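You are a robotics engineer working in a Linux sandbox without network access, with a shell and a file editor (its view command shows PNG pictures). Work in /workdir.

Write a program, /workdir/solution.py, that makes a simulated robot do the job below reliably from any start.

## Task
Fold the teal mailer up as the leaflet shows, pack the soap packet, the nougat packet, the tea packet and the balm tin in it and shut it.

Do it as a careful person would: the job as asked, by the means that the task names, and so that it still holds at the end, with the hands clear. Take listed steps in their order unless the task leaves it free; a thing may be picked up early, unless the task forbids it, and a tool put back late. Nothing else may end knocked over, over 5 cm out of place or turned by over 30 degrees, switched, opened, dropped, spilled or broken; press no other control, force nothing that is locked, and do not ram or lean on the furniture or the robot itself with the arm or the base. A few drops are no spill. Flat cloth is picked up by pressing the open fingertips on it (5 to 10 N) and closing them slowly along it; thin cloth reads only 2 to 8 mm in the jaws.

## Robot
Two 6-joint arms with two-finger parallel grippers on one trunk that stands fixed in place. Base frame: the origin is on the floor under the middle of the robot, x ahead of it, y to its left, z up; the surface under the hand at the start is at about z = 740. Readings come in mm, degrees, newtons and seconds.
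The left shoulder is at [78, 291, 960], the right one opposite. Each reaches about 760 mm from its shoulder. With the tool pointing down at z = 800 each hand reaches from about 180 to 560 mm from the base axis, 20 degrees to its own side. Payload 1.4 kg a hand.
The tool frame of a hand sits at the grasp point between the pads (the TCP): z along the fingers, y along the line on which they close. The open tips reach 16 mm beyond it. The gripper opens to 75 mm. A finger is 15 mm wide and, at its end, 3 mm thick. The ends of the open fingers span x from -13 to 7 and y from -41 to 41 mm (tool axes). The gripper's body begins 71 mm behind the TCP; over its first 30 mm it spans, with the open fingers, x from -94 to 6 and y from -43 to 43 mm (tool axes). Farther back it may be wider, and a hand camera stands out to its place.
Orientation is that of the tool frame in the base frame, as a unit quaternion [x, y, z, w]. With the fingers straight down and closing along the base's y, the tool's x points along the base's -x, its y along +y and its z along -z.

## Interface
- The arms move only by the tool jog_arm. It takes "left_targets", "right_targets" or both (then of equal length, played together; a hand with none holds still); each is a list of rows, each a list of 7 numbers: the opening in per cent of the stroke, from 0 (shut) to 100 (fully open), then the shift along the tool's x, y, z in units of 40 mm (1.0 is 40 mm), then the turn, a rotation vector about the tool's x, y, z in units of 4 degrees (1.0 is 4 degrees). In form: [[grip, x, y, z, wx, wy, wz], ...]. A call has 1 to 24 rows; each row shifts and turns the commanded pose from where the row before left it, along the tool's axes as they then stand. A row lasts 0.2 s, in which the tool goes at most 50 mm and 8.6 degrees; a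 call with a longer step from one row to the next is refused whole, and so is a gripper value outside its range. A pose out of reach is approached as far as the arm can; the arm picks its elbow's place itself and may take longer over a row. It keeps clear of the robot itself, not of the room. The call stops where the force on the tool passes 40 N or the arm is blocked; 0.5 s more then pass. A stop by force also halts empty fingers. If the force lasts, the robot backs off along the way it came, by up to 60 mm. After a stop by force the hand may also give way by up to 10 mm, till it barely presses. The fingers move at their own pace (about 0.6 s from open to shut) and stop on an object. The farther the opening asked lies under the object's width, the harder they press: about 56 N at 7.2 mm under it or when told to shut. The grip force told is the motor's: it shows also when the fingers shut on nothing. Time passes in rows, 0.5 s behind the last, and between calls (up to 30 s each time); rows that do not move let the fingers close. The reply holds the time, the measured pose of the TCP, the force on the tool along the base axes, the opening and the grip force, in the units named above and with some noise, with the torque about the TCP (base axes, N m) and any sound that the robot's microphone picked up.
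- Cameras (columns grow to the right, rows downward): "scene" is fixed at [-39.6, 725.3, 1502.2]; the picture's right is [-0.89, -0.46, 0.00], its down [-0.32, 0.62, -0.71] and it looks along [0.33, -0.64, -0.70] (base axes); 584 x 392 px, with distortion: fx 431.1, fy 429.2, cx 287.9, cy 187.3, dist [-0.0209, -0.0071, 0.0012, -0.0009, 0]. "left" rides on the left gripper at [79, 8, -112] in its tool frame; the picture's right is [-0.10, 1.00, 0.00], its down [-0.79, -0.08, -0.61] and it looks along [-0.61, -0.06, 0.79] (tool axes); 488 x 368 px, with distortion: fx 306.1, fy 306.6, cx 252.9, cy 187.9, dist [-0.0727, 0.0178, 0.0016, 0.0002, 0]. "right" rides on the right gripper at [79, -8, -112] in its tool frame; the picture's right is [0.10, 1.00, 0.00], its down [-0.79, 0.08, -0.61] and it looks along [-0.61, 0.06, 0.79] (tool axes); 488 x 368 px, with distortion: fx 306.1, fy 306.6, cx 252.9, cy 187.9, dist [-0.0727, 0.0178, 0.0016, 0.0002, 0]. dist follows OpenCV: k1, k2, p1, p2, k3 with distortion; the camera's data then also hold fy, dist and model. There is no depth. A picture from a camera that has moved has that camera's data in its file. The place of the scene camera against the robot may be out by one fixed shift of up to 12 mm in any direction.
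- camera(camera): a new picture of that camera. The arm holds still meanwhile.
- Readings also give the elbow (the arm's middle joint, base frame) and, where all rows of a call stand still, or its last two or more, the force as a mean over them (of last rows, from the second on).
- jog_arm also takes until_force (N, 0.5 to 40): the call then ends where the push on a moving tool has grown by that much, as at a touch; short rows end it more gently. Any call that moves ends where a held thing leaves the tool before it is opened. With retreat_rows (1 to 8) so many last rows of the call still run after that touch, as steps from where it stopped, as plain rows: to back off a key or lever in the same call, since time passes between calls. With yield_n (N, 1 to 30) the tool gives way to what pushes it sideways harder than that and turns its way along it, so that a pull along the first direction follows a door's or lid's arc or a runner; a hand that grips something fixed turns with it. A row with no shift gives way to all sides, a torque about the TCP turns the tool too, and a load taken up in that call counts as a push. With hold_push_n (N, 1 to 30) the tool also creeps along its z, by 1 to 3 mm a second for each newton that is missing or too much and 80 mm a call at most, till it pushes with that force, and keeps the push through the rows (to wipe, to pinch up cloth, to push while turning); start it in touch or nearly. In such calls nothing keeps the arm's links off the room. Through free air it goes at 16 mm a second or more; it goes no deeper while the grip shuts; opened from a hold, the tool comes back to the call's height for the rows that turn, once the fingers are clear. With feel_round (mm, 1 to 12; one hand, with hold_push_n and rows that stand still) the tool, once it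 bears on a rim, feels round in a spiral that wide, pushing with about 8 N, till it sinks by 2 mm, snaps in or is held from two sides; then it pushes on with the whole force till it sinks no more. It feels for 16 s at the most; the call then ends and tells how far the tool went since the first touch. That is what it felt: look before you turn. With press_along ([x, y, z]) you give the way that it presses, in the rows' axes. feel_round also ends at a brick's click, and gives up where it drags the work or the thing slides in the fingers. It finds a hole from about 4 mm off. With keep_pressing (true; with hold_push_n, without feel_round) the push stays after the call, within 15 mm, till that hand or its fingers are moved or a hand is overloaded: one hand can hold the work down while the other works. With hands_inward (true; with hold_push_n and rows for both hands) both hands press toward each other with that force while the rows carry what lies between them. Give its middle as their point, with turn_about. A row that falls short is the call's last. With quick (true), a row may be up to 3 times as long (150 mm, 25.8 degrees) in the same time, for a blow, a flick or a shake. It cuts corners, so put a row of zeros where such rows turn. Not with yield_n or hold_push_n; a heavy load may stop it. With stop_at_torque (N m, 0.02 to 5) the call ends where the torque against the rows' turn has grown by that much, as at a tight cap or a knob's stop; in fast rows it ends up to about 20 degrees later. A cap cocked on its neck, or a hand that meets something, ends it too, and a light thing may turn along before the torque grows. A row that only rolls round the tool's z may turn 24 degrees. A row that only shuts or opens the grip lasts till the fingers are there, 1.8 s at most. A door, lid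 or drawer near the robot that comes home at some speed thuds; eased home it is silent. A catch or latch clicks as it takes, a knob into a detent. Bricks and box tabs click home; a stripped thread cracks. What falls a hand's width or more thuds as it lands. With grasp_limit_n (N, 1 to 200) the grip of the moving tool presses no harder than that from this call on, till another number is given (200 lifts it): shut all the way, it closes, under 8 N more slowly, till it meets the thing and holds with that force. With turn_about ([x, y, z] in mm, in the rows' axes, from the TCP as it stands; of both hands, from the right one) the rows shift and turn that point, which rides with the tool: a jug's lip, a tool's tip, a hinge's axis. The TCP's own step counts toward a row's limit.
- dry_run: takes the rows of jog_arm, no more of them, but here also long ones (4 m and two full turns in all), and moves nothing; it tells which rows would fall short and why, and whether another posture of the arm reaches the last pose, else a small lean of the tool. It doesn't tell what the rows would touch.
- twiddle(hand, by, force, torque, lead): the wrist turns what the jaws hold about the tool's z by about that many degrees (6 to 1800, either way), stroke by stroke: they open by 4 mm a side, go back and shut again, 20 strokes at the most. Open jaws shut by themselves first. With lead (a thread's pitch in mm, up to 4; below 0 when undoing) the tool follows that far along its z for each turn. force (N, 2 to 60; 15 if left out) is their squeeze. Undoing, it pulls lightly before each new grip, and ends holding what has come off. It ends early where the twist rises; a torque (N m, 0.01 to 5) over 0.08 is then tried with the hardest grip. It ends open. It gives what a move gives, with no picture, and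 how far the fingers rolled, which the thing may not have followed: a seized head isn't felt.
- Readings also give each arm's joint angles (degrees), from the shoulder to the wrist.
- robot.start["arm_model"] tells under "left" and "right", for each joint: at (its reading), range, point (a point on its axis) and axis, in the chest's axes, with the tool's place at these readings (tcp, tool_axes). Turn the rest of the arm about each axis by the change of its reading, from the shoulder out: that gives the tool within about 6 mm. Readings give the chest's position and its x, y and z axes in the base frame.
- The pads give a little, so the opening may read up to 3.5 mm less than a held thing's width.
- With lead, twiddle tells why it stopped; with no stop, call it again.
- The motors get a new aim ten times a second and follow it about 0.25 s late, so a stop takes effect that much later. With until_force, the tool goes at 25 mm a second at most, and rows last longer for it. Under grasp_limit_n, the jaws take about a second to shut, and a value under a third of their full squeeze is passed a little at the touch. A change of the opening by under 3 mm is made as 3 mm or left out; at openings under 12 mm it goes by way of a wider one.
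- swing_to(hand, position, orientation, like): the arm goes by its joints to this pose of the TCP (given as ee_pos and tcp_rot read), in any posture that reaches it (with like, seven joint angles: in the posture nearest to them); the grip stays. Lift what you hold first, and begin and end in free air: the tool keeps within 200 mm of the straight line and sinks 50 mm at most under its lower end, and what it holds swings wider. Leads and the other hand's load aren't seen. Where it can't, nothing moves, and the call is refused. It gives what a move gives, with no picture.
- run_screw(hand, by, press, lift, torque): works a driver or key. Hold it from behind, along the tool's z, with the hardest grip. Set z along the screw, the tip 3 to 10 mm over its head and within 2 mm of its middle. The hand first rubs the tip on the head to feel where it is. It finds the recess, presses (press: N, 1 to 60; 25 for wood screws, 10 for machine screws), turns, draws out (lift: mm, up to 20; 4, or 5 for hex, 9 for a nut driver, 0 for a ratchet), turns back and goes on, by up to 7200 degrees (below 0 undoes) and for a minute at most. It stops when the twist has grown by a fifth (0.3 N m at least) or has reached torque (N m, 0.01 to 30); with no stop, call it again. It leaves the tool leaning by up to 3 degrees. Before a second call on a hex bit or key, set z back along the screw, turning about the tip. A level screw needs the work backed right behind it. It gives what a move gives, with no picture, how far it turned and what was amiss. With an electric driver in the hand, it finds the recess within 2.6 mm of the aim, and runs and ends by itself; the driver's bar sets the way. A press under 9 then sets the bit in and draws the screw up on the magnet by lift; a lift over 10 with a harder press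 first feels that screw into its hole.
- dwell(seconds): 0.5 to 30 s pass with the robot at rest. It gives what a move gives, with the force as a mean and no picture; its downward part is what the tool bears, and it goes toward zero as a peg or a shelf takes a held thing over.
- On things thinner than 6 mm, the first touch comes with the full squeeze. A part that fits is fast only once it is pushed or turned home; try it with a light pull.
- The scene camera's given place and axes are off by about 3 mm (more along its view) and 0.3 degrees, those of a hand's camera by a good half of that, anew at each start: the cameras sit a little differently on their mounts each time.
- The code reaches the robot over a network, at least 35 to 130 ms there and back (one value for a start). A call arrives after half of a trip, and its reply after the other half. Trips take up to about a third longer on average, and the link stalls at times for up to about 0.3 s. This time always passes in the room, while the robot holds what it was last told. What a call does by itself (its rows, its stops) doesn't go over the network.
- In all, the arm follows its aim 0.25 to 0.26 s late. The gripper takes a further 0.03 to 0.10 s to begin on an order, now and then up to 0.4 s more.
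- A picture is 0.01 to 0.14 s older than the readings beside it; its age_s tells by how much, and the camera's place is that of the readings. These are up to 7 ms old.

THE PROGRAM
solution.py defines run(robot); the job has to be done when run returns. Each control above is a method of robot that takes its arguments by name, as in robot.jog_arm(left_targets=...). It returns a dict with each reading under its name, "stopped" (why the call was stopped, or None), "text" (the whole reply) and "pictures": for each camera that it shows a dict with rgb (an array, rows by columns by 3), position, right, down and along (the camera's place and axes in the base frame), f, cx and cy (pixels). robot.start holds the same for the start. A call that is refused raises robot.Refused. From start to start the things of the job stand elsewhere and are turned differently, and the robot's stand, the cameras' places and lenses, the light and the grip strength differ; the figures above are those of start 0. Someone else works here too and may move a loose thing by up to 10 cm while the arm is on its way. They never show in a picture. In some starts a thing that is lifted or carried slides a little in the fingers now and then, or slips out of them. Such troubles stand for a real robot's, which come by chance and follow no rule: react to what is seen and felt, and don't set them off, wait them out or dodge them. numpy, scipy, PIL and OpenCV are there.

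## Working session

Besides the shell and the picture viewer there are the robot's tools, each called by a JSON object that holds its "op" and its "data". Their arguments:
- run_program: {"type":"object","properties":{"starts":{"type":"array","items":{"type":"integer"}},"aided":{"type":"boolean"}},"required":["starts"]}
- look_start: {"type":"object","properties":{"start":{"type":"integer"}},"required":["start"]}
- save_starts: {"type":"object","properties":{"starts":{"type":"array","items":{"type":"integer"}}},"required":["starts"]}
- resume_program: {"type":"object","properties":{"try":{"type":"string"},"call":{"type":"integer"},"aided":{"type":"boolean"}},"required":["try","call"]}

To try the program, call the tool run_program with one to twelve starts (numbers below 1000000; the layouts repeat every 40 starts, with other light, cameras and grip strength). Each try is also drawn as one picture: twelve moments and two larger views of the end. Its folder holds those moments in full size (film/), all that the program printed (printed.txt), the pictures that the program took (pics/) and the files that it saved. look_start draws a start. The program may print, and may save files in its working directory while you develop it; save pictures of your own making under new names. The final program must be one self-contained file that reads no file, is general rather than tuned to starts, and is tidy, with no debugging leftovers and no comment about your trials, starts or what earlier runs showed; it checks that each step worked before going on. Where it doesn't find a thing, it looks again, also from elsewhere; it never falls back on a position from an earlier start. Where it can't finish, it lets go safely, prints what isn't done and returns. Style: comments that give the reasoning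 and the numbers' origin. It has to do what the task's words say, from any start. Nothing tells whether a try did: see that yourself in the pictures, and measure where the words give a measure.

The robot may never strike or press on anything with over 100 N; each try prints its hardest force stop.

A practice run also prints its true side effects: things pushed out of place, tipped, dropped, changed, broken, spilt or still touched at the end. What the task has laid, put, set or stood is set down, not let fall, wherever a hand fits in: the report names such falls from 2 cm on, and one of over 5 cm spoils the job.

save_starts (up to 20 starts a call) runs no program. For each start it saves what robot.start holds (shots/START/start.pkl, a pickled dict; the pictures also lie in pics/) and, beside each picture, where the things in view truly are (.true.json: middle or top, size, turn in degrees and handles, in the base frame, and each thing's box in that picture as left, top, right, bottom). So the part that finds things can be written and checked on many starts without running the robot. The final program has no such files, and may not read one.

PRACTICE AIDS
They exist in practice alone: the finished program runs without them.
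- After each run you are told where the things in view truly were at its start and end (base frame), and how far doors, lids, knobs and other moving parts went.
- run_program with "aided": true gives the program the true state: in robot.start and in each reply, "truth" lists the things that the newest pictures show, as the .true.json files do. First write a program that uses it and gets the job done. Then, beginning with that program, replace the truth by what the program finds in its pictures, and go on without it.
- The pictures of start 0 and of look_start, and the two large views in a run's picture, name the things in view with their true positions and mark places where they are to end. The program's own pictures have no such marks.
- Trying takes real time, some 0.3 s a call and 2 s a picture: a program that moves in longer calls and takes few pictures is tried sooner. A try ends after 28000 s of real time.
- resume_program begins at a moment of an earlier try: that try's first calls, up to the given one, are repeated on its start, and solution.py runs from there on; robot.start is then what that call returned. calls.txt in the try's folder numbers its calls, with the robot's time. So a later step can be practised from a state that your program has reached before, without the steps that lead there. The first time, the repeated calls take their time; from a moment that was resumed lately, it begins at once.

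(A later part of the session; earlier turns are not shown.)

```bash
cd /workdir; cat src/c_view.py src/d_blank.py src/e_model.py
```

```text
# ----------------------------------------------------------------- pictures

# A map of the table: a cell every 4 mm, rows along the robot's x, columns along its y.
CELL = 4.0
GROUND = np.stack(np.meshgrid(np.arange(0, 900, CELL), np.arange(-760, 760, CELL), [TABLE], indexing="ij"), -1)[:, :, 0]


class View:
    """A picture with its camera's model."""

    def __init__(self, data, name):
        self.name = name
        self.rgb = np.asarray(data["rgb"])
        axes = np.array([data["right"], data["down"], data["along"]], float).T
        self.place = pose(data["position"], Rotation.from_matrix(axes).as_matrix())
        self.focal = np.array([data["f"], data.get("fy", data["f"])], float)
        self.centre = np.array([data["cx"], data["cy"]], float)
        self.dist = np.array(data.get("dist", np.zeros(5)), float)
        r, g, b = cv2.split(cv2.GaussianBlur(self.rgb.astype(np.float32), (0, 0), 0.7))
        # Teal has much less red than green and blue, wood much more, and the grey robot
        # lies between; the 30 keeps the grain of dark pixels from counting as colour.
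        self.cool = ((g + b) / 2 - r) / (r + g + b + 30)
        self.teal = self.cool > 0.07
        self.warm = (self.cool < -0.08) & (r > 70)
        self.hue, self.vivid, self.bright = cv2.split(cv2.cvtColor(cv2.merge([r, g, b]), cv2.COLOR_RGB2HSV))
        self.clear = np.ones(r.shape, np.uint8)

    def hide(self, tool, gap):
        """Mark what the camera's own gripper covers: two pyramids of fingers on the body."""
        sections = (((-8, 7), 3, TIP), ((-50, 7), 20, -25), ((-94, 8), 30, -62))
        parts = [[(x, side * (gap / 2 + y), z) for xs, thick, z in sections for x in xs for y in (0, thick)]
                 for side in (-1, 1)]
        parts.append([(x, y, z) for x in (-96, 8) for y in (-46, 46) for z in (-68, -90)])
        self.clear = cv2.erode(1 - self.cover([apply(tool, corners) for corners in parts]), np.ones((9, 9)))

    def project(self, points, place=None):
        place = self.place if place is None else place
        local = (np.asarray(points, float) - place[:3, 3]) @ place[:3, :3]
        depth = np.maximum(local[..., 2], 1e-3)
        x, y = local[..., 0] / depth, local[..., 1] / depth
        k1, k2, p1, p2, k3 = self.dist
        r2 = np.minimum(x * x + y * y, 1.5)     # beyond the picture the polynomial folds back
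        radial = 1 + r2 * (k1 + r2 * (k2 + r2 * k3))
        flat = np.stack([x * radial + 2 * p1 * x * y + p2 * (r2 + 2 * x * x),
                         y * radial + p1 * (r2 + 2 * y * y) + 2 * p2 * x * y], -1)
        return np.clip(flat * self.focal + self.centre, -1e4, 1e4)

    def on_level(self, pixels, z):
        """Where the rays through these pixels meet the level plane at height z."""
        matrix = np.array([[self.focal[0], 0, self.centre[0]], [0, self.focal[1], self.centre[1]], [0, 0, 1]])
        flat = cv2.undistortPoints(np.asarray(pixels, float).reshape(-1, 1, 2), matrix, self.dist).reshape(-1, 2)
        rays = np.c_[flat, np.ones(len(flat))] @ self.place[:3, :3].T
        return self.place[:3, 3] + rays * ((z - self.place[2, 3]) / rays[:, 2])[:, None]

    @staticmethod
    def sample(image, pixels):
        pixels = np.asarray(pixels, np.float32)
        grid = pixels.reshape(-1, pixels.shape[-2], 2)
        values = cv2.remap(image.astype(np.float32), grid[..., 0], grid[..., 1], cv2.INTER_LINEAR)
        return values.reshape(pixels.shape[:-1] + image.shape[2:])

    def from_above(self, image, height=0.0):
        """An image of this camera laid on the table's map; 0 where it shows nothing of it."""
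        ahead = (GROUND - self.place[:3, 3]) @ self.place[:3, 2] > 0
        return self.sample(image * self.clear, self.project(GROUND + (0, 0, height))) * ahead

    def cover(self, solids):
        """The mask of what these convex solids, each given by its corners, cover in the picture."""
        mask = np.zeros(self.clear.shape, np.uint8)
        pixels = np.round(self.project(np.vstack(solids)) * 8).astype(np.int32)
        for corners in np.split(pixels, np.cumsum([len(s) for s in solids[:-1]], dtype=int)):
            cv2.fillConvexPoly(mask, cv2.convexHull(corners), 1, shift=3)
        return mask


class Silhouette:
    """Fits a model to pictures by the pixels that it covers: each pixel votes for or against being covered."""

    def __init__(self, views, votes, solids_of):
        self.views, self.solids_of = views, solids_of
        self.votes = [(vote * view.clear).astype(np.float32) for view, vote in zip(views, votes)]

    def score(self, x):
        solids = self.solids_of(x)
        return sum(float(np.vdot(vote, view.cover(solids).astype(np.float32)))
                   for view, vote in zip(self.views, self.votes))

    def agreement(self, x):
        """The mean vote of the covered pixels, and their number."""
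        solids = self.solids_of(x)
        count = sum(int((view.cover(solids) & view.clear).sum()) for view in self.views)
        return self.score(x) / max(count, 1), count

    def climb(self, x, steps, scales, cost=lambda x: 0.0):
        """Step along each parameter for as long as that gains, with ever finer steps."""
        x = np.array(x, float)
        best = self.score(x) - cost(x)
        for scale in scales:
            for _ in range(8):
                before = best
                for step in np.diag(steps)[np.nonzero(steps)] * scale:
                    for way in (step, -step):
                        moved = False
                        while (value := self.score(x + way) - cost(x + way)) > best:
                            x, best, moved = x + way, value, True
                        if moved:
                            break
                if best == before:
                    break
        return x, best
# ------------------------------------------------------------ the flat blank
# Box frame: origin on the table under the middle of the floor panel, x along the
# long side, y toward the lid, z up. All sizes were measured on the blank, in mm.

CARD = 3.0
HALF_OUTLINE = [
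    (0, -104.5), (7, -107.5), (10.5, -114.6), (95, -114.6), (95, -112.8), (122, -110.6), (146.5, -97.6),
    (146.5, -60), (146.5, -57.9), (156.3, -57.9), (163, -54), (218.8, -50.9), (218.8, 50.9), (163, 54),
    (156.3, 57.9), (146.5, 57.9), (146.5, 60), (146.5, 97.6), (122, 110.4), (95, 112.3), (95, 114.6), (87, 117),
    (99.5, 120.8), (112, 130), (125.5, 147.6), (135, 164.2), (135, 200.4), (87.2, 216.6), (87.2, 224.3),
    (81.9, 224.3), (81.9, 256), (78.6, 266.4), (72, 272.6), (62, 275.8), (0, 275.8)]
OUTLINE = np.array(HALF_OUTLINE + [(-x, y) for x, y in HALF_OUTLINE[-2:0:-1]], float)


def search_blank(views):
    """The pose at which the blank's outline best covers teal and leaves wood outside,
    and the share of the blank that is seen there."""
    evidence = np.clip(sum(v.from_above(v.teal * 1.0 - v.warm) for v in views), -1, 1).astype(np.float32)
    half, best = 78, (-np.inf,)
    padded = np.pad(evidence, half)
    for yaw in range(0, 360, 3):
        shape = np.zeros((2 * half + 1,) * 2, np.float32)
        corners = (OUTLINE @ rz(yaw)[:2, :2].T)[:, ::-1] / CELL + half
        cv2.fillPoly(shape, [np.round(corners).astype(np.int32)], 1)
        ring = cv2.dilate(shape, np.ones((11, 11))) - shape
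        _, score, _, (column, row) = cv2.minMaxLoc(cv2.matchTemplate(padded, shape - 0.6 * ring, cv2.TM_CCORR))
        if score > best[0]:
            best = score, pose(GROUND[row, column], rz(yaw)), score / (shape + 0.6 * ring).sum()
    return best[1:]


def edge_points(polygon, spacing=4.0, shortest=8.0):
    """Points along an anticlockwise polygon's sides, with their outward normals."""
    points, normals = [], []
    for a, b in zip(polygon, np.roll(polygon, -1, 0)):
        length = np.linalg.norm(b - a)
        if length >= shortest:
            count = max(1, int(length / spacing))
            points += [a + (b - a) * (i + 0.5) / count for i in range(count)]
            normals += [np.array([b[1] - a[1], a[0] - b[0]]) / length] * count
    return np.array(points), np.array(normals)


def match_outline(view, place, reach):
    """Pair the blank's outline, seen from `place` (box frame), with the teal-to-wood edges within
    `reach` pixels. Gives the model points, the pixels found and the edges' normals there."""
    flat, normal = edge_points(OUTLINE)
    # An edge that faces the camera shows the card's dark side, which ends on the table.
    facing = ((place[:2, 3] - flat) * normal).sum(1) > 0
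    points = np.c_[flat, np.where(facing, 0, CARD)]
    pixels = view.project(points, place)
    along = view.project(points + np.c_[-normal[:, 1], normal[:, 0], 0 * facing], place) - pixels
    across = np.c_[along[:, 1], -along[:, 0]] / (np.linalg.norm(along, axis=1)[:, None] + 1e-9)
    outward = view.project(points + np.c_[normal, 0 * facing], place) - pixels
    across *= np.sign((outward * across).sum(1))[:, None]
    offsets = np.arange(-reach - 3, reach + 3.1, 0.5)
    lines = pixels[:, None] + across[:, None] * offsets[None, :, None]
    teal, warm, red = (view.sample(image, lines) for image in (view.teal, view.warm, view.rgb[..., 0]))
    rise = (red[:, 7:-5] - red[:, 5:-7]).clip(0) * (teal[:, :-12] > 0.5) * (warm[:, 12:] > 0.5)
    offsets = offsets[6:-6]
    score = rise / (1 + (offsets / reach) ** 2)
    weight = rise ** 2 * (np.abs(np.arange(len(offsets)) - score.argmax(1)[:, None]) <= 3)
    found = pixels + across * ((weight * offsets).sum(1) / (weight.sum(1) + 1e-9))[:, None]
    good = score.max(1) > 3
    return points[good], found[good], across[good]


def edge_misses(view, place, matches):
    points, pixels, normals = matches
    return ((view.project(points, place) - pixels) * normals).sum(1)


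def fit_camera(view, guess, reaches=(45, 45, 30, 30, 20, 12, 8, 5, 3, 3)):
    """The camera's pose over the flat blank, from its outline. An uncalibrated hand camera is
    mostly turned (up to 6 degrees, 35 pixels), so its position is held while the search is wide."""
    place = guess
    for reach in reaches:
        matches = match_outline(view, place, reach)
        if len(matches[0]) < 30:
            return None

        def moved(x, place=place):
            return pose(place[:3, 3] + x[:3], from_rotvec(x[3:] / 3.5) @ place[:3, :3])

        def misses(x):
            trial = moved(x)
            drift = (trial[:3, 3] - guess[:3, 3]) * (0.1 if reach > 10 else 0.02)
            return np.r_[edge_misses(view, trial, matches), drift]

        place = moved(least_squares(misses, np.zeros(6), loss="cauchy", f_scale=max(0.5, reach / 8)).x)
    if np.median(np.abs(edge_misses(view, place, matches))) > 0.6:
        return None
    return place, matches


def calibrate(rig, sightings, box):
    """Fit both arms' joint offsets, the cameras' seats and the blank's pose to hand pictures of it.
    The priors are the stated errors: a degree at the shoulder, up to three at the wrist, 2 mm at a seat."""
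    spread = np.tile(np.r_[0.8, 1.0, 1.5, 2.0, 2.0, 3.0, 1.2, 1.2, 2.0, 0.2, 0.2, 0.2], 2)
    notes = []
    for view, place, matches in sightings:
        # How firmly the picture fixes each way of moving the camera; edges are good to about half a
        # pixel but err together, and the arm's play adds about 1 mm and 0.25 degrees that no model has.
        base = edge_misses(view, place, matches)
        jac = np.array([edge_misses(view, place @ pose(d[:3], from_rotvec(d[3:])), matches) - base
                        for d in np.eye(6) * 0.01]).T / 0.01
        covariance = np.linalg.inv(jac.T @ jac / 1.5 ** 2 + 1e-4 * np.eye(6))
        covariance += np.diag([1.0] * 3 + [0.2] * 3) ** 2
        arm = rig.arms[view.name]
        notes.append((view, place, np.linalg.cholesky(np.linalg.inv(covariance)).T, view.q + arm.sag(view.q),
                      inv(arm.forward(view.q)) @ view.tool @ view.seat))

    def unpack(x):
        parts = {h: (p[:6], pose(p[6:9], from_rotvec(p[9:]))) for h, p in zip(HANDS, x[:24].reshape(2, 12))}
        return parts, pose(box[:3, 3] + [x[24], x[25], 0], rz(x[26]) @ box[:3, :3])

    def misses(x):
        parts, trial = unpack(x)
        rows = [x[:24] / spread, x[24:] / (15, 15, 3)]
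        for view, place, weight, q, seat in notes:
            offsets, mount = parts[view.name]
            slip = inv(trial @ place) @ rig.arms[view.name].forward(q + offsets) @ seat @ mount
            rows.append(weight @ np.r_[slip[:3, 3], rotvec(slip[:3, :3])])
        return np.concatenate(rows)

    fit = least_squares(misses, np.zeros(27), loss="soft_l1", f_scale=2.0)
    parts, box = unpack(fit.x)
    for hand, (offsets, mount) in parts.items():
        rig.arms[hand].offsets, rig.arms[hand].mount = offsets, mount
    for hand in HANDS:
        arm = rig.arms[hand]
        rig.aim[hand] = arm.error(rig.joints(hand)) @ rig.command[hand]
    return box, np.sqrt(np.mean(fit.fun[27:] ** 2))
# ------------------------------------------------------- the jointed mailer

def mirrored(polygon):
    return [(-x, y) for x, y in polygon[::-1]]


def whole(half):
    return half + mirrored([p for p in half if p[0]])


def build_panels():
    """Each panel: its parent, a point of its crease, the direction from it to its parent,
    and its anticlockwise outline on the flat blank."""
    panels = {
        "floor": (None, (0, 0), 0, whole([(98.3, -56.4), (98.3, 56.4)])),
        "front": ("floor", (0, -56.4), 90, whole([(0, -104.5), (7, -107.5), (10.5, -114.6), (95, -114.6), (95, -56.4)])),
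        "back": ("floor", (0, 56.4), -90, whole([(95, 56.4), (95, 114.6)])),
        "lid": ("back", (0, 114.6), -90, whole([(87.2, 114.6), (87.2, 224.3)])),
        "tuck": ("lid", (0, 224.3), -90,
                 whole([(81.9, 224.3), (81.9, 256), (78.6, 266.4), (72, 272.6), (62, 275.8)]))}
    ear = [(95, 60), (146.5, 60), (146.5, 97.6), (122, 110.5), (95, 112.5)]
    right = {
        "front ear": ("front", 95, [(x, -y) for x, y in ear[::-1]]),
        "back ear": ("back", 95, ear),
        "outer": ("floor", 98.3, [(98.3, -57.9), (156.3, -57.9), (156.3, 57.9), (98.3, 57.9)]),
        "top": ("outer", 156.3, [(156.3, -57.9), (163, -54), (163, 54), (156.3, 57.9)]),
        "inner": ("top", 163, [(163, -54), (218.8, -50.9), (218.8, 50.9), (163, 54)]),
        "wing": ("lid", 87.2, [(87.2, 117), (99.5, 120.8), (112, 130), (125.5, 147.6), (135, 164.2),
                               (135, 200.4), (87.2, 216.6)])}
    for name, (parent, x, outline) in right.items():
        for side, sign in ((LEFT, -1), (RIGHT, 1)):
            panels[f"{side} {name}"] = (f"{side} {parent}" if parent in right else parent, (sign * x, 0),
                                        90 + 90 * sign, outline if sign > 0 else mirrored(outline))
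    return {name: (parent, np.array([*at, CARD / 2]), inward, np.array(outline, float))
            for name, (parent, at, inward, outline) in panels.items()}


PANELS = build_panels()


def panel_poses(angles):
    """For each panel, the motion that takes it from the flat blank to its folded place."""
    poses = {}
    for name, (parent, at, inward, _) in PANELS.items():
        rot = turn((-sind(inward), cosd(inward), 0), angles.get(name, 0.0))
        poses[name] = poses.get(parent, np.eye(4)) @ pose(at - rot @ at, rot)
    return poses


SLABS = {name: np.array([(x, y, z) for x, y in panel[3] for z in (0, CARD)]) for name, panel in PANELS.items()}
HINGES = list(PANELS)[1:]


def flat_pose(x, y, yaw):
    return pose((x, y, TABLE), rz(yaw))


def fit_mailer(views, box, expected, doubtful=()):
    """The mailer's pose and its creases' angles from its silhouette, and how well that agrees with the
    pictures. Doubtful creases are searched over their whole range; an angle that makes no difference
    to the silhouette stays as expected."""
    def solids_of(x):
        place = flat_pose(*x[:3])
        return [apply(place @ motion, SLABS[name]) for name, motion in panel_poses(dict(zip(HINGES, x[3:]))).items()]

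    def cost(x):
        # A degree off the expected angle has to gain 2 pixels; no crease bends backward.
        return 2.0 * np.abs(x - prior)[3:].sum() + 100 * np.maximum(-3 - x[3:], 0).sum()

    fit = Silhouette(views, [np.clip((v.cool - 0.02) / 0.07, -1, 1) for v in views], solids_of)
    prior = np.r_[box[:2, 3], yaw_of(box), [expected.get(name, 0.0) for name in HINGES]]
    whole_body = np.r_[4, 4, 1.5, np.zeros(len(HINGES))]
    x, _ = fit.climb(prior, whole_body, (8, 3, 1))
    for name in list(doubtful) * 2:
        trials = np.tile(x, (14, 1))
        trials[1:, 3 + HINGES.index(name)] = np.arange(0, 130, 10)
        x = max(trials, key=lambda t: fit.score(t) - cost(t))
        x, _ = fit.climb(x, whole_body, (1,))
    x, _ = fit.climb(x, np.r_[2, 2, 0.6, np.full(len(HINGES), 3.0)], (2, 1, 0.4), cost)
    return flat_pose(*x[:3]), dict(zip(HINGES, x[3:])), fit.agreement(x)[0]
```

```bash
cd /workdir; cat src/ea_table.py src/f_fold.py src/j_job.py
```

```text
# ------------------------------------------------- the table and the things

def cell_of(points):
    index = np.round((np.asarray(points, float)[..., :2] - GROUND[0, 0, :2]) / CELL).astype(int)
    return tuple(np.moveaxis(np.clip(index, 0, np.array(GROUND.shape[:2]) - 1), -1, 0))


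def largest_part(mask):
    count, labels, stats, _ = cv2.connectedComponentsWithStats(mask.astype(np.uint8))
    return labels == 1 + np.argmax(stats[1:, cv2.CC_STAT_AREA]) if count > 1 else np.zeros(mask.shape, bool)


def convex(mask):
    filled = np.zeros(mask.shape, np.uint8)
    if mask.any():
        cv2.fillConvexPoly(filled, cv2.convexHull(cv2.findNonZero(mask.astype(np.uint8))), 1)
    return filled > 0


class Table:
    """Where the table's top is free to work on, and the hue of its wood in each hand's camera."""

    def __init__(self, views, middle):
        beside = (np.linalg.norm(GROUND - middle, axis=-1) < 380) & (GROUND[..., 0] > middle[0] - 80)
        self.hue = {hand: float(np.median(np.concatenate(
            [v.from_above(v.hue)[beside & (v.from_above(v.warm & (v.vivid > 0.3)) > 0.99)]
             for v in views if v.name == hand]))) for hand in HANDS}
        seen = sum(v.from_above(np.ones(v.clear.shape)) for v in views)
        wood = sum(v.from_above(self.wood(v)) for v in views) > np.maximum(0.5, 0.4 * seen)
        wood = cv2.morphologyEx(wood.astype(np.uint8), cv2.MORPH_OPEN, np.ones((7, 7)))
        # The blank may part the wood in two, and may overhang the edge, so the top is the wood's hull.
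        blank = sum(v.from_above(v.teal) for v in views) > 0.5
        top = convex(largest_part(cv2.dilate(wood | blank, np.ones((7, 7)))) & (wood > 0))
        paper = sum(v.from_above((v.vivid < 0.25) & (v.bright > 110)) for v in views) > np.maximum(0.5, 0.3 * seen)
        paper &= top & (wood == 0) & (GROUND[..., 0] > middle[0]) & (np.abs(GROUND[..., 1] - middle[1]) < 420)
        self.leaflet = convex(largest_part(cv2.morphologyEx(paper.astype(np.uint8), cv2.MORPH_CLOSE, np.ones((5, 5)))))
        self.top = top
        self.to_edge = CELL * cv2.distanceTransform(np.pad(top, 1).astype(np.uint8), cv2.DIST_L2, 5)[1:-1, 1:-1]
        self.to_leaflet = CELL * cv2.distanceTransform((~self.leaflet).astype(np.uint8), cv2.DIST_L2, 5)
        ahead = np.abs(GROUND[..., 1]) < 250
        self.near = GROUND[..., 0][top & ahead].min()
        self.far = GROUND[..., 0][self.leaflet].min(initial=GROUND[..., 0][top].max())

    def tint(self, view):
        """Hue in degrees from that of the wood, which takes out most of a camera's colour cast."""
        return wrap(view.hue - self.hue[view.name])

    def wood(self, view):
        # The floor's tiles are some 12 degrees redder than the wood.
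        return (np.abs(self.tint(view) - 1) < 7) & (view.vivid > 0.2) & (view.bright > 40)


class Thing:
    """One of the things to pack: an upright prism of one colour with white or dark print on it."""

    def __init__(self, name, size, tints, vivid, round_=False):
        self.name, self.size, self.tints, self.vivid, self.round = name, size, tints, vivid, round_
        half = np.array(size[:2]) / 2
        angles = np.arange(0, 360, 22.5)
        self.outline = half * (np.c_[cosd(angles), sind(angles)] if round_ else [(1, 1), (-1, 1), (-1, -1), (1, -1)])
        self.corners = np.array([(x, y, z) for x, y in self.outline for z in (0, size[2])])
        self.place = None

    def colour(self, table, view):
        low, high = self.tints
        return ((table.tint(view) - low) % 360 < high - low) & (view.vivid > self.vivid) & (view.bright > 35)

    def spot(self, table, views, within):
        """The cell of the table's map, among those `within`, where most of its colour is seen."""
        votes = sum(v.from_above(self.colour(table, v), self.size[2] / 2) for v in views) * within
        _, most, _, (column, row) = cv2.minMaxLoc(cv2.GaussianBlur(votes.astype(np.float32), (0, 0), 4))
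        return GROUND[row, column] if most > 0.05 else None

    def fit(self, table, views, guess, floor=0.0):
        """Its pose near a guess, or None if the pictures don't show it there."""
        def votes(view):
            own, white = self.colour(table, view), (view.vivid < 0.3) & (view.bright > 90)
            return np.where(own, 1.0, np.where(white & ~view.teal, 1.0 if self.round else 0.2, -1.0))

        def solids_of(x):
            return [apply(shifted(flat_pose(*x), UP * floor), self.corners)]

        fit = Silhouette(views, [votes(v) for v in views], solids_of)
        steps = (1, 1, 0 if self.round else 1.5)
        starts = [fit.climb((*guess[:2], yaw), steps, (8, 4)) for yaw in ((0,) if self.round else (0, 45, 90, 135))]
        x, _ = fit.climb(max(starts, key=lambda s: s[1])[0], steps, (2, 1, 0.4))
        agreement, pixels = fit.agreement(x)
        self.quality = agreement, pixels
        return flat_pose(*x) if agreement > 0.35 and pixels > 250 else None


def things_to_pack():
    """Sizes in mm, and the range of tints and the least saturation of each one's colour."""
    return [Thing("soap packet", (58, 40, 22), (28, 85), 0.25), Thing("nougat packet", (72, 30, 20), (9, 28), 0.5),
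            Thing("tea packet", (60, 44, 22), (-45, -18), 0.42), Thing("balm tin", (45, 45, 22), (200, 300), 0.2, True)]
# ----------------------------------------------------------------- folding




def level(degrees):
    return np.array([cosd(degrees), sind(degrees), 0.0])


def other(hand):
    return RIGHT if hand == LEFT else LEFT


class Crease:
    """A point on a crease of the blank lying on the table, the direction from its flap to
    the panel that the flap folds onto, and the flap's length."""

    def __init__(self, x, y, inward, length):
        self.point, self.inward, self.length = np.array([x, y, 0.0]), inward, length

    def arc(self, radius, angle):
        """The point of the flap's underside at this radius when it is folded by `angle`."""
        across, out = level(self.inward), CARD / 2
        return (self.point + UP * out + radius * (UP * sind(angle) - across * cosd(angle))
                - out * (UP * cosd(angle) + across * sind(angle)))

    def normal(self, angle):
        """The direction in which the flap moves at that angle."""
        return UP * cosd(angle) + level(self.inward) * sind(angle)


class Folder:
    """Hand movements on the mailer, given in its frame."""

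    def __init__(self, rig):
        self.rig = rig
        self.box = np.eye(4)

    def at(self, point, rot, jaw=0.0):
        """The tool pose that puts the fingertips (or the one `jaw` mm along the tool's y) on a point."""
        return self.box @ pose(np.asarray(point, float) - rot @ (0, jaw, TIP), rot)

    def own(self, hand, point, rot, jaw=0.0):
        """The same for figures given for the right hand, mirrored across the box for the left."""
        if hand == RIGHT:
            return self.at(point, rot, jaw)
        return self.at(np.multiply(point, (-1, 1, 1)), rot * np.outer((-1, 1, 1), (1, -1, 1)), -jaw)

    def way(self, hand, direction):
        return self.box[:3, :3] @ np.multiply(direction, (1 if hand == RIGHT else -1, 1, 1))

    def tip(self, hand, jaw=0.0):
        return apply(inv(self.box) @ self.rig.where(hand), (0, jaw, TIP))

    def choose(self, hand, options, path_of):
        """Of several ways to hold the hand, the one that keeps farthest from the joints' limits."""
        scores = [self.rig.ease(hand, path_of(option)) for option in options]
        if max(scores) < 0:
            raise Trouble(f"the {hand} arm can't reach the mailer there")
        return options[int(np.argmax(scores))]

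    def park(self, *hands):
        """Out of the other hand's way, with the camera on the middle of the table."""
        sides = {h: self.rig.arms[h].side for h in hands}
        self.rig.travel({h: pose((320, 260 * s, 1035), hand_down(-62 * s, 18, -38 * s)) for h, s in sides.items()})

    def rise(self, hand, by=70.0):
        aim = self.rig.aim[hand]
        self.rig.play({hand: [aim] + self.rig.steps(aim, [shifted(aim, UP * by)], 25)})

    def press(self, hand, target, force, jaw=0.0):
        """Come down on a pose from 12 mm above, slowly as the table is hard, and lean on it."""
        rig = self.rig
        rows = rig.steps(rig.aim[hand], [shifted(target, UP * 12)], 25)
        rows += rig.steps(rows[-1], [target], 4)
        pushes = [np.zeros(3)] * len(rows) + [(0, 0, -f, jaw) for f in np.linspace(3, force, 5)]
        rig.play({hand: rows + [target] * 6}, pushes={hand: pushes})

    def hold(self, hand, point, lean, toward, force=15.0):
        """Pin the card down with shut fingertips."""
        def target(heading):
            return self.at((*point, CARD + 3 * sind(lean)), hand_down(heading, lean, toward))

        heading = self.choose(hand, (toward + 90, toward - 90), lambda h: [target(h)])
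        self.rig.travel({hand: shifted(target(heading), UP * 80)}, {hand: 0})
        self.press(hand, target(heading), force)
        note('hold', self.tip(hand), self.rig.force(hand))

    def prise_path(self, crease, heading, pitch=0.0):
        across = level(crease.inward)
        jaw = np.sign(hand_down(heading)[:, 1] @ across) / 2
        inside = (STROKE - crease.length) * 0.55

        def rolled(angle, width):
            rot = turn(np.cross(UP, across), angle) @ hand_down(heading, pitch, heading)
            return self.at(crease.point + across * inside + UP * CARD, rot, jaw * width)

        return rolled, jaw, crease.length + inside

    def prise(self, hand, crease, roll=45.0, pitches=(0, 15)):
        """Lift a flap off the table. No fingertip gets under flat card, so one finger presses beside
        the crease while the other squeezes the flap's edge, and the hand rolls about the first."""
        rig = self.rig

        def path(option):
            rolled, _, width = self.prise_path(crease, *option)
            return [rolled(0, STROKE), rolled(roll, width)]

        option = self.choose(hand, [(crease.inward + s, p) for s in (90, -90) for p in pitches], path)
        rolled, jaw, width = self.prise_path(crease, *option)
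        flat, force = -2.5, 26.0        # the outer finger stands on the table, a card's thickness lower
        inward = self.box[:3, :3] @ level(crease.inward)
        rig.travel({hand: shifted(rolled(flat, STROKE), UP * 60)}, {hand: STROKE})
        self.press(hand, rolled(flat, STROKE), force, 0.55 * jaw * STROKE)
        # A steady squeeze would slide the pressing finger over the crease before the flap is steep
        # enough to stop it, so the jaws close to set widths, by their least step as the roll goes on.
        first = crease.length + 7
        gaps = np.r_[np.linspace(STROKE, first, 4)[1:], [first] * 3]
        rig.play({hand: [rolled(flat, g) for g in gaps]}, {hand: gaps},
                 {hand: [(*(4 * inward - force * UP), 0.6 * jaw * first)]})
        note('prise', option, 'caught', rig.gap(hand), rig.reading[hand + '_grasp_force'], self.tip(hand, -jaw * first))
        angles = np.r_[np.arange(flat, roll, 2.5), [roll] * 3]
        gaps = first - 3.1 * np.searchsorted((-5, 17, 32), angles)
        rig.play({hand: [rolled(a, g + 5) for a, g in zip(angles, gaps)]}, {hand: gaps},
                 {hand: [(*(4 * inward - force * UP), 1.1 * jaw * width)]})
        kept = rig.reading[hand + "_grasp_force"]
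        note('  kept', rig.gap(hand), gaps[-1], kept)
        rig.play({hand: [rolled(roll, width)] * 3}, {hand: width + 3},
                 {hand: [(0, 0, -f, jaw * width) for f in (force, force / 2, 0)]})
        rig.move(hand, shifted(rolled(roll * 0.8, width), UP * 25), shifted(rolled(roll / 3, width), UP * 75), pace=20)
        note('  off')
        return kept > 3

    def back_wall(self, hand, bend=142.0):
        rig, holder = self.rig, other(hand)
        back = Crease(0, 56.4, -90, 58)

        def mark(point, lean):
            return self.own(hand, point, hand_down(180, lean, -90))

        self.hold(holder, (0, -32), 54, 90, 20)
        scoop = [mark((0, 292, 64), 55), mark((0, 292, 14), 55), mark((0, 290, 4), 55), mark((0, 262, 4), 55)]
        lift = [mark((0, y, z), 57) for y, z in ((258, 30), (245, 80), (205, 125), (160, 150), (115, 140), (88, 95))]
        sweep = [(mark(back.arc(50, a), np.interp(a, (80, 120, 145), (55, 38, 30))), self.way(hand, back.normal(a)))
                 for a in np.linspace(80, bend, 7)]
        rig.travel({hand: scoop[0]}, {hand: 0})
        rig.move(hand, scoop[1], pace=20)
        rig.move(hand, *scoop[2:], pace=5)
        note('under', self.tip(hand))
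        rig.move(hand, *lift, pace=12)
        push = rig.drive(hand, sweep, 3, 8)
        rig.robot.dwell(seconds=8)
        rig.back_off(hand, [p for p, _ in sweep[-3::-2]] + [mark((0, 110, 75), 55), mark((70, 135, 205), 55)], push)
        self.rise(holder, 15)
        rig.move(holder, shifted(rig.aim[holder], self.box[:3, :3] @ (0, -90, 70)))
        note('off')
# ------------------------------------------------------------------ the job

# Hand poses (x, y on the hand's own side, z, heading, lean, direction of the lean) that differ
# enough in every joint to tell the joints' offsets apart, each with the blank in view.
CALIBRATION = [(300, 120, 930, -30, -10, -30), (330, 0, 860, -100, 0, 0), (400, 60, 840, 20, 10, 0),
               (330, 60, 830, -70, 25, -90), (260, 0, 850, -40, 15, 90), (420, -40, 870, -50, 20, -40)]
# Poses from which each hand sees the middle of the table and its own side.
SURVEY = [(330, 230, 1030, 0, 12, 0), (370, 200, 1020, 80, 12, 20), (320, 400, 1000, 80, 8, 40)]


class Job(Closer):

    def find_blank(self):
        rig = self.rig
        views = [View(data, name) for name, data in rig.reading["pictures"].items()]
        for _ in range(4):
            if views:
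                self.box, share = search_blank(views)
                note('blank', self.box[:2, 3], round(yaw_of(self.box)), round(share, 2))
                if share > 0.5:
                    return
            self.park(*HANDS)
            views = [rig.picture(name) for name in ("scene", *HANDS)]
        raise Trouble("the flat mailer isn't to be seen")

    def calibrate(self):
        """Learn where the hands truly are, with the flat blank as the target."""
        rig = self.rig
        for _ in range(3):
            self.find_blank()
            self.park(*HANDS)
            middle, sightings = apply(self.box, (0, 55, 0)), []
            for hand in HANDS:
                side = rig.arms[hand].side
                for x, y, z, heading, lean, toward in CALIBRATION:
                    spot = pose((x + np.clip(middle[0] - 388, -20, 50), y * side + 0.7 * middle[1], z),
                                hand_down(heading * side, lean, toward * side))
                    if rig.ease(hand, [spot]) > 0:
                        rig.travel({hand: spot}, {hand: STROKE})
                        view = rig.look(hand)
                        fit = fit_camera(view, inv(self.box) @ view.place)
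                        if fit:
                            sightings.append((view, *fit))
                        ALL.append(view)
                self.park(hand)
            counts = [sum(s[0].name == hand for s in sightings) for hand in HANDS]
            if min(counts) >= 4:
                self.box, misfit = calibrate(rig, sightings, self.box)
                note('calibrated', counts, round(misfit, 2), self.box[:2, 3], round(yaw_of(self.box), 1))
                if misfit < 1.5:
                    return
            note('again', counts)
        raise Trouble("the hand cameras' pictures of the mailer don't agree")

    def look_round(self):
        """Pictures of the whole table from above, the middle and both sides."""
        rig, views = self.rig, []
        sides = {h: rig.arms[h].side for h in HANDS}
        for x, y, z, heading, lean, toward in SURVEY:
            rig.travel({h: pose((x, y * s, z), hand_down(heading * s, lean, toward * s)) for h, s in sides.items()},
                       {h: 0 for h in HANDS})
            views += [rig.look(h) for h in HANDS]
        return views
```

```bash
cd /workdir; cat src/g_walls.py src/h_lid.py
```

```text
def rolled_hand(roll, pitch=0.0, toward=180.0):
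    """Jaws along the box's x and the gripper's back to the lid; the fingertips are pitched toward
    the lid, which keeps the body off it, and then swung by `roll` toward the middle of the box."""
    return rz(toward - 180) @ ry(roll) @ hand_down(90, pitch, 90)


class Builder(Folder):
    """The steps done with the front wall toward the robot. Each hand works on its own side;
    figures are given for the right one and mirrored for the left."""

    def carry(self, hand, goal, lid=85.0):
        """Take the blank by the top of its standing lid and set it down at `goal`."""
        rig, start = self.rig, self.box
        grasp = inv(start) @ self.own(hand, Crease(35, 56.4, -90, 219).arc(160, lid), hand_down(180, 45, 180))
        clear = grasp @ pose((0, 0, -45))
        way = [shifted(blend(start, goal, s), UP * up) @ grasp for s, up in ((0, 35), (0.33, 35), (0.67, 35), (1, 35))]
        above = shifted(start @ clear, UP * 50)
        rig.travel({hand: above}, {hand: STROKE})
        rig.move(hand, start @ grasp, pace=15)
        rig.grip(hand, 0)
        note('gripped', rig.gap(hand))
        rig.move(hand, *way, pace=12, spin=4)
        rig.settle(hand, way[-1])
        note('carried')
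        rig.move(hand, shifted(rig.aim[hand], UP * -35), pace=8)
        rig.grip(hand, STROKE)
        rig.move(hand, goal @ grasp @ pose((0, 0, -130)), pace=20)
        self.box = goal
        note('put')

    def stand_by(self, hand, rot, opening):
        """Turn the hand where it can't touch the standing lid."""
        self.rig.travel({hand: self.own(hand, (200, -70, 150), rot)}, {hand: opening})

    def pin(self, hand, point=(0, 1), gap=44.0, pitch=42.0, tilt=0.0, heading=178.0):
        """Press the floor down from the side. Two spread fingertips also keep it from turning."""
        rot, (x, y) = rx(tilt) @ hand_down(heading, pitch, heading), point
        self.stand_by(hand, rot, gap)
        self.rig.move(hand, self.own(hand, (x + 60, -12, 100), rot), self.own(hand, (x + 10, y / 2, 50), rot))
        self.press(hand, self.own(hand, (x, y, CARD + 5), rot), 28)
        note('pin', self.tip(hand), self.rig.force(hand))

    def pin_upright(self, hand):
        """Press the floor down from above, clear of a raised side wall."""
        rot = rolled_hand(10, 30)
        self.stand_by(hand, rot, 0)
        self.rig.move(hand, self.own(hand, (10, -30, 125), rot), self.own(hand, (10, -5, 45), rot))
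        self.press(hand, self.own(hand, (10, 0, CARD + 4), rot), 18)
        note('pin', self.tip(hand), self.rig.force(hand))

    def unpin(self, hand):
        rig = self.rig
        rig.play({hand: [rig.aim[hand]] * 2})
        rig.move(hand, *(shifted(rig.aim[hand], self.way(hand, by)) for by in ((10, -5, 50), (40, -15, 95), (170, -50, 120))),
                 pace=30)

    def front_wall(self, hand, bend=140.0):
        rig, x, gap = self.rig, 18, 30
        front = Crease(x, -56.4, 90, 58.2)

        def mark(point, lean):
            return self.own(hand, point, rx(lean) @ hand_down(180, 42, 180), gap / 2)

        scoop = [mark((x, -126, 50), 30), mark((x, -124, 18), 33), mark((x, -122, 10), 35), mark((x, -103, 10), 35)]
        sweep = [(mark(front.arc(47, a), 40), self.way(hand, front.normal(a))) for a in np.linspace(24, bend, 15)]
        self.pin(other(hand), (22, 20), 0, 47, 10, 180)
        rig.travel({hand: scoop[0]}, {hand: gap})
        rig.move(hand, scoop[1], pace=20)
        rig.move(hand, *scoop[2:], pace=5)
        note('under', self.tip(hand, -rig.arms[hand].side * gap / 2))
        push = rig.drive(hand, sweep, 1.5, 10, -rig.arms[hand].side * gap / 2)
        note("held"); rig.robot.dwell(seconds=8)
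        rig.back_off(hand, [p for p, _ in sweep[-3:-9:-2]] + [mark((x + 20, -95, 90), 30)], push)
        self.unpin(other(hand))
        note('off')

    def ear(self, hand, end, bend=140.0):
        """Swing the ear of the back (end = 1) or front wall (-1) into the box."""
        rig = self.rig

        def mark(radius, angle, behind):
            x = radius * cosd(angle) + behind * sind(angle)
            y = behind * cosd(angle) - radius * sind(angle)
            toward = np.interp(angle, (0, 90, 140), (175, 152, 142) if end > 0 else (160, 155, 155))
            return self.own(hand, (95 + x, end * (57 + y), 32), rolled_hand(52, 0, toward))

        start = [mark(75, 0, 28 if end > 0 else 45), mark(39, 0, 30)]
        sweep = [(mark(39, a, np.interp(a, (100, 140), (9, 5))), self.way(hand, (-sind(a), -end * cosd(a), 0)))
                 for a in np.linspace(0, bend, 11)]
        rig.travel({hand: shifted(start[0], UP * 50)}, {hand: 0})
        rig.move(hand, *start, pace=20)
        push = rig.drive(hand, sweep, 0.5, 5)
        note("held"); rig.robot.dwell(seconds=4)
        rig.back_off(hand, [p for p, _ in sweep[-3:-7:-2]] + [shifted(sweep[-5][0], self.way(hand, (60, 0, 50)))], push)
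        note('off')

    def prise_side(self, hand, roll=45):
        side = 1 if hand == RIGHT else -1
        return self.prise(hand, Crease(163 * side, 3, 90 + 90 * side, 54), roll, pitches=(25,))

    def square(self, hand, heading=3.0):
        """Lay the fingers' slanted backs on two ears and draw them together: the long walls stand up."""
        rig, rot = self.rig, hand_down(heading, 41, heading + 180)
        self.stand_by(hand, rot, 72)
        rig.move(hand, self.own(hand, (80, -5, 125), rot))
        self.press(hand, self.own(hand, (80, -3, 64), rot), 12)
        note('rails', self.tip(hand))
        gaps = np.linspace(72, 42, 8)
        rig.play({hand: [self.own(hand, (80, -3, z), rot) for z in np.linspace(64, 58, 8)]}, {hand: gaps},
                 {hand: [(0, 0, -14)]})
        note('square', self.tip(hand), rig.force(hand))

    def free_outer(self, hand):
        """Bend both ears far in: once the long walls stand, ears that gape hold the outer wall down."""
        rig, rot = self.rig, hand_down(178, 36, 178)
        self.stand_by(hand, rot, 34)
        rig.move(hand, self.own(hand, (140, 0, 115), rot), self.own(hand, (138, 0, 44), rot), pace=20)
        inside = self.own(hand, (48, 0, 33), rot)
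        rig.move(hand, self.own(hand, (105, 0, 36), rot), inside, pace=6)
        rig.settle(hand, inside, most=10)
        note('ears in', self.tip(hand))
        rig.play({hand: [rig.aim[hand]] * 16}, {hand: [42, 50, 58, 66]})
        note('spread', self.tip(hand))
        rig.move(hand, self.own(hand, (55, 0, 80), rot), self.own(hand, (100, -20, 140), rot), pace=10)
        note('off')

    def side_pose(self, hand, x, z, gap, roll):
        """The hand astride a side wall, with its outer fingertip at x, z."""
        return self.own(hand, (x, -10, z), rolled_hand(roll, 32), -gap / 2)

    def side_path(self, hand, keys, pace, push=(0, 0, 0)):
        keys = np.array(keys, float)
        rows = [keys[0]]
        for a, b in zip(keys, keys[1:]):
            count = int(np.ceil(np.abs(b - a).max() / pace))
            rows += [a + (b - a) * (i + 1) / count for i in range(count)]
        self.rig.play({hand: [self.side_pose(hand, *row) for row in rows]}, {hand: [row[2] for row in rows]},
                      {hand: [self.way(hand, push)]})
        note('   ', keys[-1], self.tip(hand, self.rig.arms[hand].side * self.rig.gap(hand) / 2).round(), self.rig.gap(hand))

    def outer_wall(self, hand):
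        """Get under the prised inner wall and on to the outer wall, and stand that up."""
        self.rig.travel({hand: self.side_pose(hand, 236, 60, 0, 54)}, {hand: 0})
        self.side_path(hand, [(236, 60, 0, 54), (234, 14, 0, 54)], 15)
        self.side_path(hand, [(234, 14, 0, 54), (230, 5, 0, 54), (206, 5, 0, 54)], 5)
        # Along this arc the flap doesn't slide on the finger, and the lowest crease has the most leverage.
        arc = [(101 + 104 * cosd(a), 104 * sind(a), 0, 54) for a in np.linspace(3, 100, 10)]
        self.side_path(hand, arc, 8)
        self.side_path(hand, arc[:-5:-1] + [(190, 70, 0, 54)], 15)

    def inner_wall(self, hand):
        """Roll the inner wall over the ears and pinch it against the outer wall."""
        rig, gap, jaw = self.rig, 27, -self.rig.arms[hand].side * 27 / 2

        def mark(angle):
            roll = np.interp(angle, (115, 150, 190), (54, 40, 15))
            x, z = 98.3 + 20 * cosd(angle) + 1.5 * sind(angle), 59.5 + 20 * sind(angle) - 1.5 * cosd(angle)
            return (self.own(hand, (x, -10, z), rolled_hand(roll, 32), gap / 2),
                    self.way(hand, (-sind(angle), 0, cosd(angle))))

        rig.travel({hand: self.side_pose(hand, 235, 60, gap, 54)}, {hand: gap})
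        self.side_path(hand, [(235, 60, gap, 54), (200, 45, gap, 54)], 15)
        self.side_path(hand, [(200, 45, gap, 54), (175, 42, gap, 54), (150, 42, gap, 54), (130, 50, gap, 54), (112, 55, gap, 54)], 6)
        rig.drive(hand, [mark(a) for a in np.arange(110, 195, 12)], 2, 9, jaw)
        note('top')
        self.side_path(hand, [(103, 49, gap, 15), (101, 40, gap, 0)], 3, (0, 0, -3))
        self.side_path(hand, [(101, 40, gap, 0), (101, 28, gap, 0)], 3, (0, 0, -3))
        self.side_path(hand, [(101, 28, gap, 0), (101, 17, gap, 0)], 3, (0, 0, -2))
        clicks = rig.clicks
        # The tabs jam on the floor unless the inner finger lifts them, which a small roll does.
        for roll in (0, 4, 8):
            rig.play({hand: [self.side_pose(hand, 100, 16, 10, roll)] * (3 if roll else 6)}, {hand: 0})
            note('pinched', roll, rig.gap(hand), self.tip(hand))
            if rig.gap(hand) < 12.5:
                break
        for _ in range(3):
            self.side_path(hand, [(101.5, 16, 13, 0), (101.5, 30, 13, 0)], 5)
            rig.play({hand: [self.side_pose(hand, 100, 30, 10, -1)] * 4}, {hand: 0})
            note('again', rig.gap(hand))
            # A light pinch sliding down the wall draws the tabs into their slots.
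            rig.play({hand: [rig.aim[hand]] * 3}, grasp_limit_n=4)
            note('light', rig.gap(hand))
            rig.play({hand: [self.side_pose(hand, 100, z, 10, roll) for z, roll in zip(np.linspace(29, 11, 12), (0, -2, -2, 0) * 3)]},
                     pushes={hand: [(0, 0, -f) for f in (2, 4, 6)]})
            note('slid', self.tip(hand), rig.gap(hand))
            rig.play({hand: [self.side_pose(hand, 100, 14, 10, 0)] * 2}, grasp_limit_n=200)
            if rig.clicks > clicks:
                break
        rig.play({hand: [rig.aim[hand]] * 4}, {hand: [13, 16, 22, 30]})
        self.rise(hand, 60)
        note('off')
        return rig.clicks - clicks

    def seat(self, hand):
        """Press a side wall's top with the fingers' backs: its tabs click home, and the box is held."""
        rig, rot = self.rig, hand_down(3, 41, 183)
        self.stand_by(hand, rot, 45)
        rig.move(hand, self.own(hand, (130, 0, 90), rot), self.own(hand, (75, 0, 85), rot), pace=20)
        self.press(hand, self.own(hand, (75, 0, 66), rot), 16)
        note('seat', self.tip(hand))

    def lift_off(self, hand):
        rig = self.rig
        rot, (x, y, _) = self.box[:3, :3].T @ rig.aim[hand][:3, :3], apply(inv(self.box) @ rig.aim[hand], (0, 0, TIP))
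        rig.play({hand: [rig.aim[hand]] * 2})
        rig.move(hand, self.at((x, y - 10, 125), rot), self.at((-200 * rig.arms[hand].side, -70, 150), rot), pace=30)
class Closer(Builder):
    """The steps on the lid, once the tray stands."""

    @staticmethod
    def lid_pose(lid, tuck=0.0, panel="tuck"):
        return panel_poses({"back": 89.0, "lid": lid, "tuck": tuck})[panel]

    def hold_front(self, hand):
        """Hold the tray by its front wall, where neither the packed things nor the lid are in the way."""
        rig, rot = self.rig, hand_down(180, 40, 180)
        self.stand_by(hand, rot, 36)
        grasp = self.own(hand, (42, -57, 39), rot)
        rig.move(hand, shifted(grasp, self.way(hand, (30, 0, 55))), pace=30)
        rig.move(hand, grasp, pace=10)
        rig.grip(hand, 0)
        rig.play({hand: [grasp] * 4}, pushes={hand: [(0, 0, -f) for f in (4, 8, 12)]})
        note('front', rig.gap(hand), self.tip(hand))

    def let_go(self, hand):
        rig = self.rig
        rig.play({hand: [rig.aim[hand]] * 2})
        rig.grip(hand, 36)
        rig.move(hand, *(shifted(rig.aim[hand], self.way(hand, by)) for by in ((25, 0, 50), (170, -20, 110))), pace=25)

    def bend(self, hand, panel, point, rot, stages, lid=0.0, hold=0.5):
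        """Take a flap of the lid by its faces and turn it about its crease through (lid, flap) angles.
        A push would only lean the lid over; a grip that turns puts next to no force on it."""
        rig, back = self.rig, pose((0, 0, -65))

        def place(lean, angle):
            return panel_poses({"back": 89.0, "lid": lid + lean, panel: angle})[panel]

        upright = place(-lid, 0)
        grasp = inv(upright) @ inv(self.box) @ self.own(hand, apply(upright, (*point, CARD / 2)), rot)
        first, peak, rest = ([self.box @ place(*key) @ grasp for key in np.linspace(a, b, 12)]
                             for a, b in zip(stages[:1] + stages, stages))
        rig.travel({hand: first[0] @ back}, {hand: 70})
        rig.move(hand, first[0], pace=12)
        rig.grip(hand, 0)
        note('gripped', rig.gap(hand))
        rig.move(hand, *peak, spin=4.5)
        rig.robot.dwell(seconds=hold)
        note('bent', self.tip(hand), apply(inv(self.box) @ peak[-1], (0, 0, TIP)))
        rig.move(hand, *rest)
        rig.grip(hand, 24)
        rig.move(hand, rest[-1] @ back, pace=20)
        note('off')

    def wing(self, hand):
        """Folded nearly flat between the jaws, a wing springs back to just over a right angle."""
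        rig, rot = self.rig, hand_down(180, 70, 180)

        def go(keys, pace):
            rows, gaps = [], []
            for a, b in zip(keys, keys[1:]):
                count = int(np.ceil(np.abs(np.subtract(b, a)).max() / pace))
                for x, near, far in np.linspace(a, b, count + 1)[1:]:
                    rows.append(self.own(hand, (x, (near + far) / 2, 112), rot))
                    gaps.append(far - near)
            rig.play({hand: rows + rows[-1:] * 2}, {hand: gaps})
            note('   ', np.round(keys[-1]), self.tip(hand), rig.gap(hand))

        self.stand_by(hand, hand_down(180, 48, 180), 70)
        self.bend(hand, hand + " wing", (87.2 + 29, 114.6 + 60), hand_down(180, 48, 180), [(0, 0), (0, 110), (0, 58)])
        rig.move(hand, self.own(hand, (165, 45, 135), hand_down(180, 60, 180)), self.own(hand, (140, 56, 112), rot),
                 pace=25, opening=58)
        go([(140, 27, 85), (76, 27, 85)], 6)
        go([(76, 27, 85), (70, 28, 63), (38, 28, 61)], 5)
        go([(38, 28, 61), (38, 45, 58), (38, 55, 55)], 3)
        rig.robot.dwell(seconds=6);note('flat',rig.gap(hand),rig.reading[hand+'_grasp_force'])
        go([(38, 53, 56), (38, 42, 58), (42, 39, 59), (68, 39, 59), (85, 31, 63), (125, 31, 63)], 6)
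        rig.move(hand, self.own(hand, (170, 20, 150), hand_down(180, 55, 180)), pace=25)
        note('off')

    def tuck(self, hand):
        self.bend(hand, "tuck", (48, 224.3 + 22), hand_down(180, 70, 180), [(0, 12), (-9, 94), (0, 56)], hold=20)

    def astride(self, hand, lid, tuck, gap=None, pitch=None):
        """The pose with one fingertip on the lid and one on the tuck, and the opening for it.
        The farther out the tuck is pushed, the less the lid gives way; but that finger
        has to stay above the front wall."""
        upper = apply(self.lid_pose(lid, panel="lid"), (-15, 224.3 - 22, -2))
        reach = min(41.0, 109.7 * cosd(lid) - 7)
        span = upper - apply(self.lid_pose(lid, tuck), (-15, 224.3 + reach, -1))
        gap = np.linalg.norm(span) if gap is None else gap
        pitch = np.degrees(np.arctan2(span[2], span[1])) if pitch is None else pitch
        return self.own(hand, upper, rx(pitch) @ hand_down(180, 38, 180), -gap / 2), gap

    def hold_rim(self, hand):
        """Press on a side wall's top from outside, where the lid and its wing can pass the finger."""
        rig, rot = self.rig, rolled_hand(42)
        spot = self.own(hand, (91, -8, 63), rot)
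        self.stand_by(hand, rot, 0)
        rig.move(hand, self.own(hand, (115, -10, 95), rot), shifted(spot, UP * 10), pace=25)
        rig.settle(hand, shifted(spot, UP * 10), most=8)
        self.press(hand, shifted(rig.aim[hand], UP * -10), 28)
        note('rim', self.tip(hand), rig.force(hand))

    def shut(self, hand):
        rig = self.rig
        self.hold_rim(other(hand))

        def go(*keys):
            rig.track(hand, [self.astride(hand, *key) for key in keys])

        behind = shifted(self.astride(hand, 0, 0, 0, 15)[0], self.way(hand, (0, 28, 0)))
        self.stand_by(hand, rx(15) @ hand_down(180, 38, 180), 0)
        rig.move(hand, shifted(behind, self.way(hand, (150, -30, 0))), shifted(behind, self.way(hand, (120, 0, 0))), behind, pace=25)
        go((0, 0, 0, 15), (15, 0, 0, 10), (30, 0, 0, 0), (40, 0, 0, -10), (48, 0, 0, -10),
           (48, 60), (48, 72), (48, 84), (48, 95), (49, 105), (50, 115), (56, 115), (62, 114), (68, 112), (73, 110),
           (78, 106))
        save('in', rig, B=self.box)
        self.lift_off(other(hand))
        rows = [self.astride(hand, lid, 0, 45, 6)[0] for lid in np.r_[78:92:2, 91, 91]]
        rig.play({hand: rows}, {hand: 45}, {hand: [(*self.way(hand, (0, -1, -force)), 22 * rig.arms[hand].side)
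                                                   for force in (3, 4, 5, 6, 8, 10)]})
        note('pressed', rig.force(hand), self.tip(hand, 22 * rig.arms[hand].side))
        self.rise(hand)
        note('done')
```

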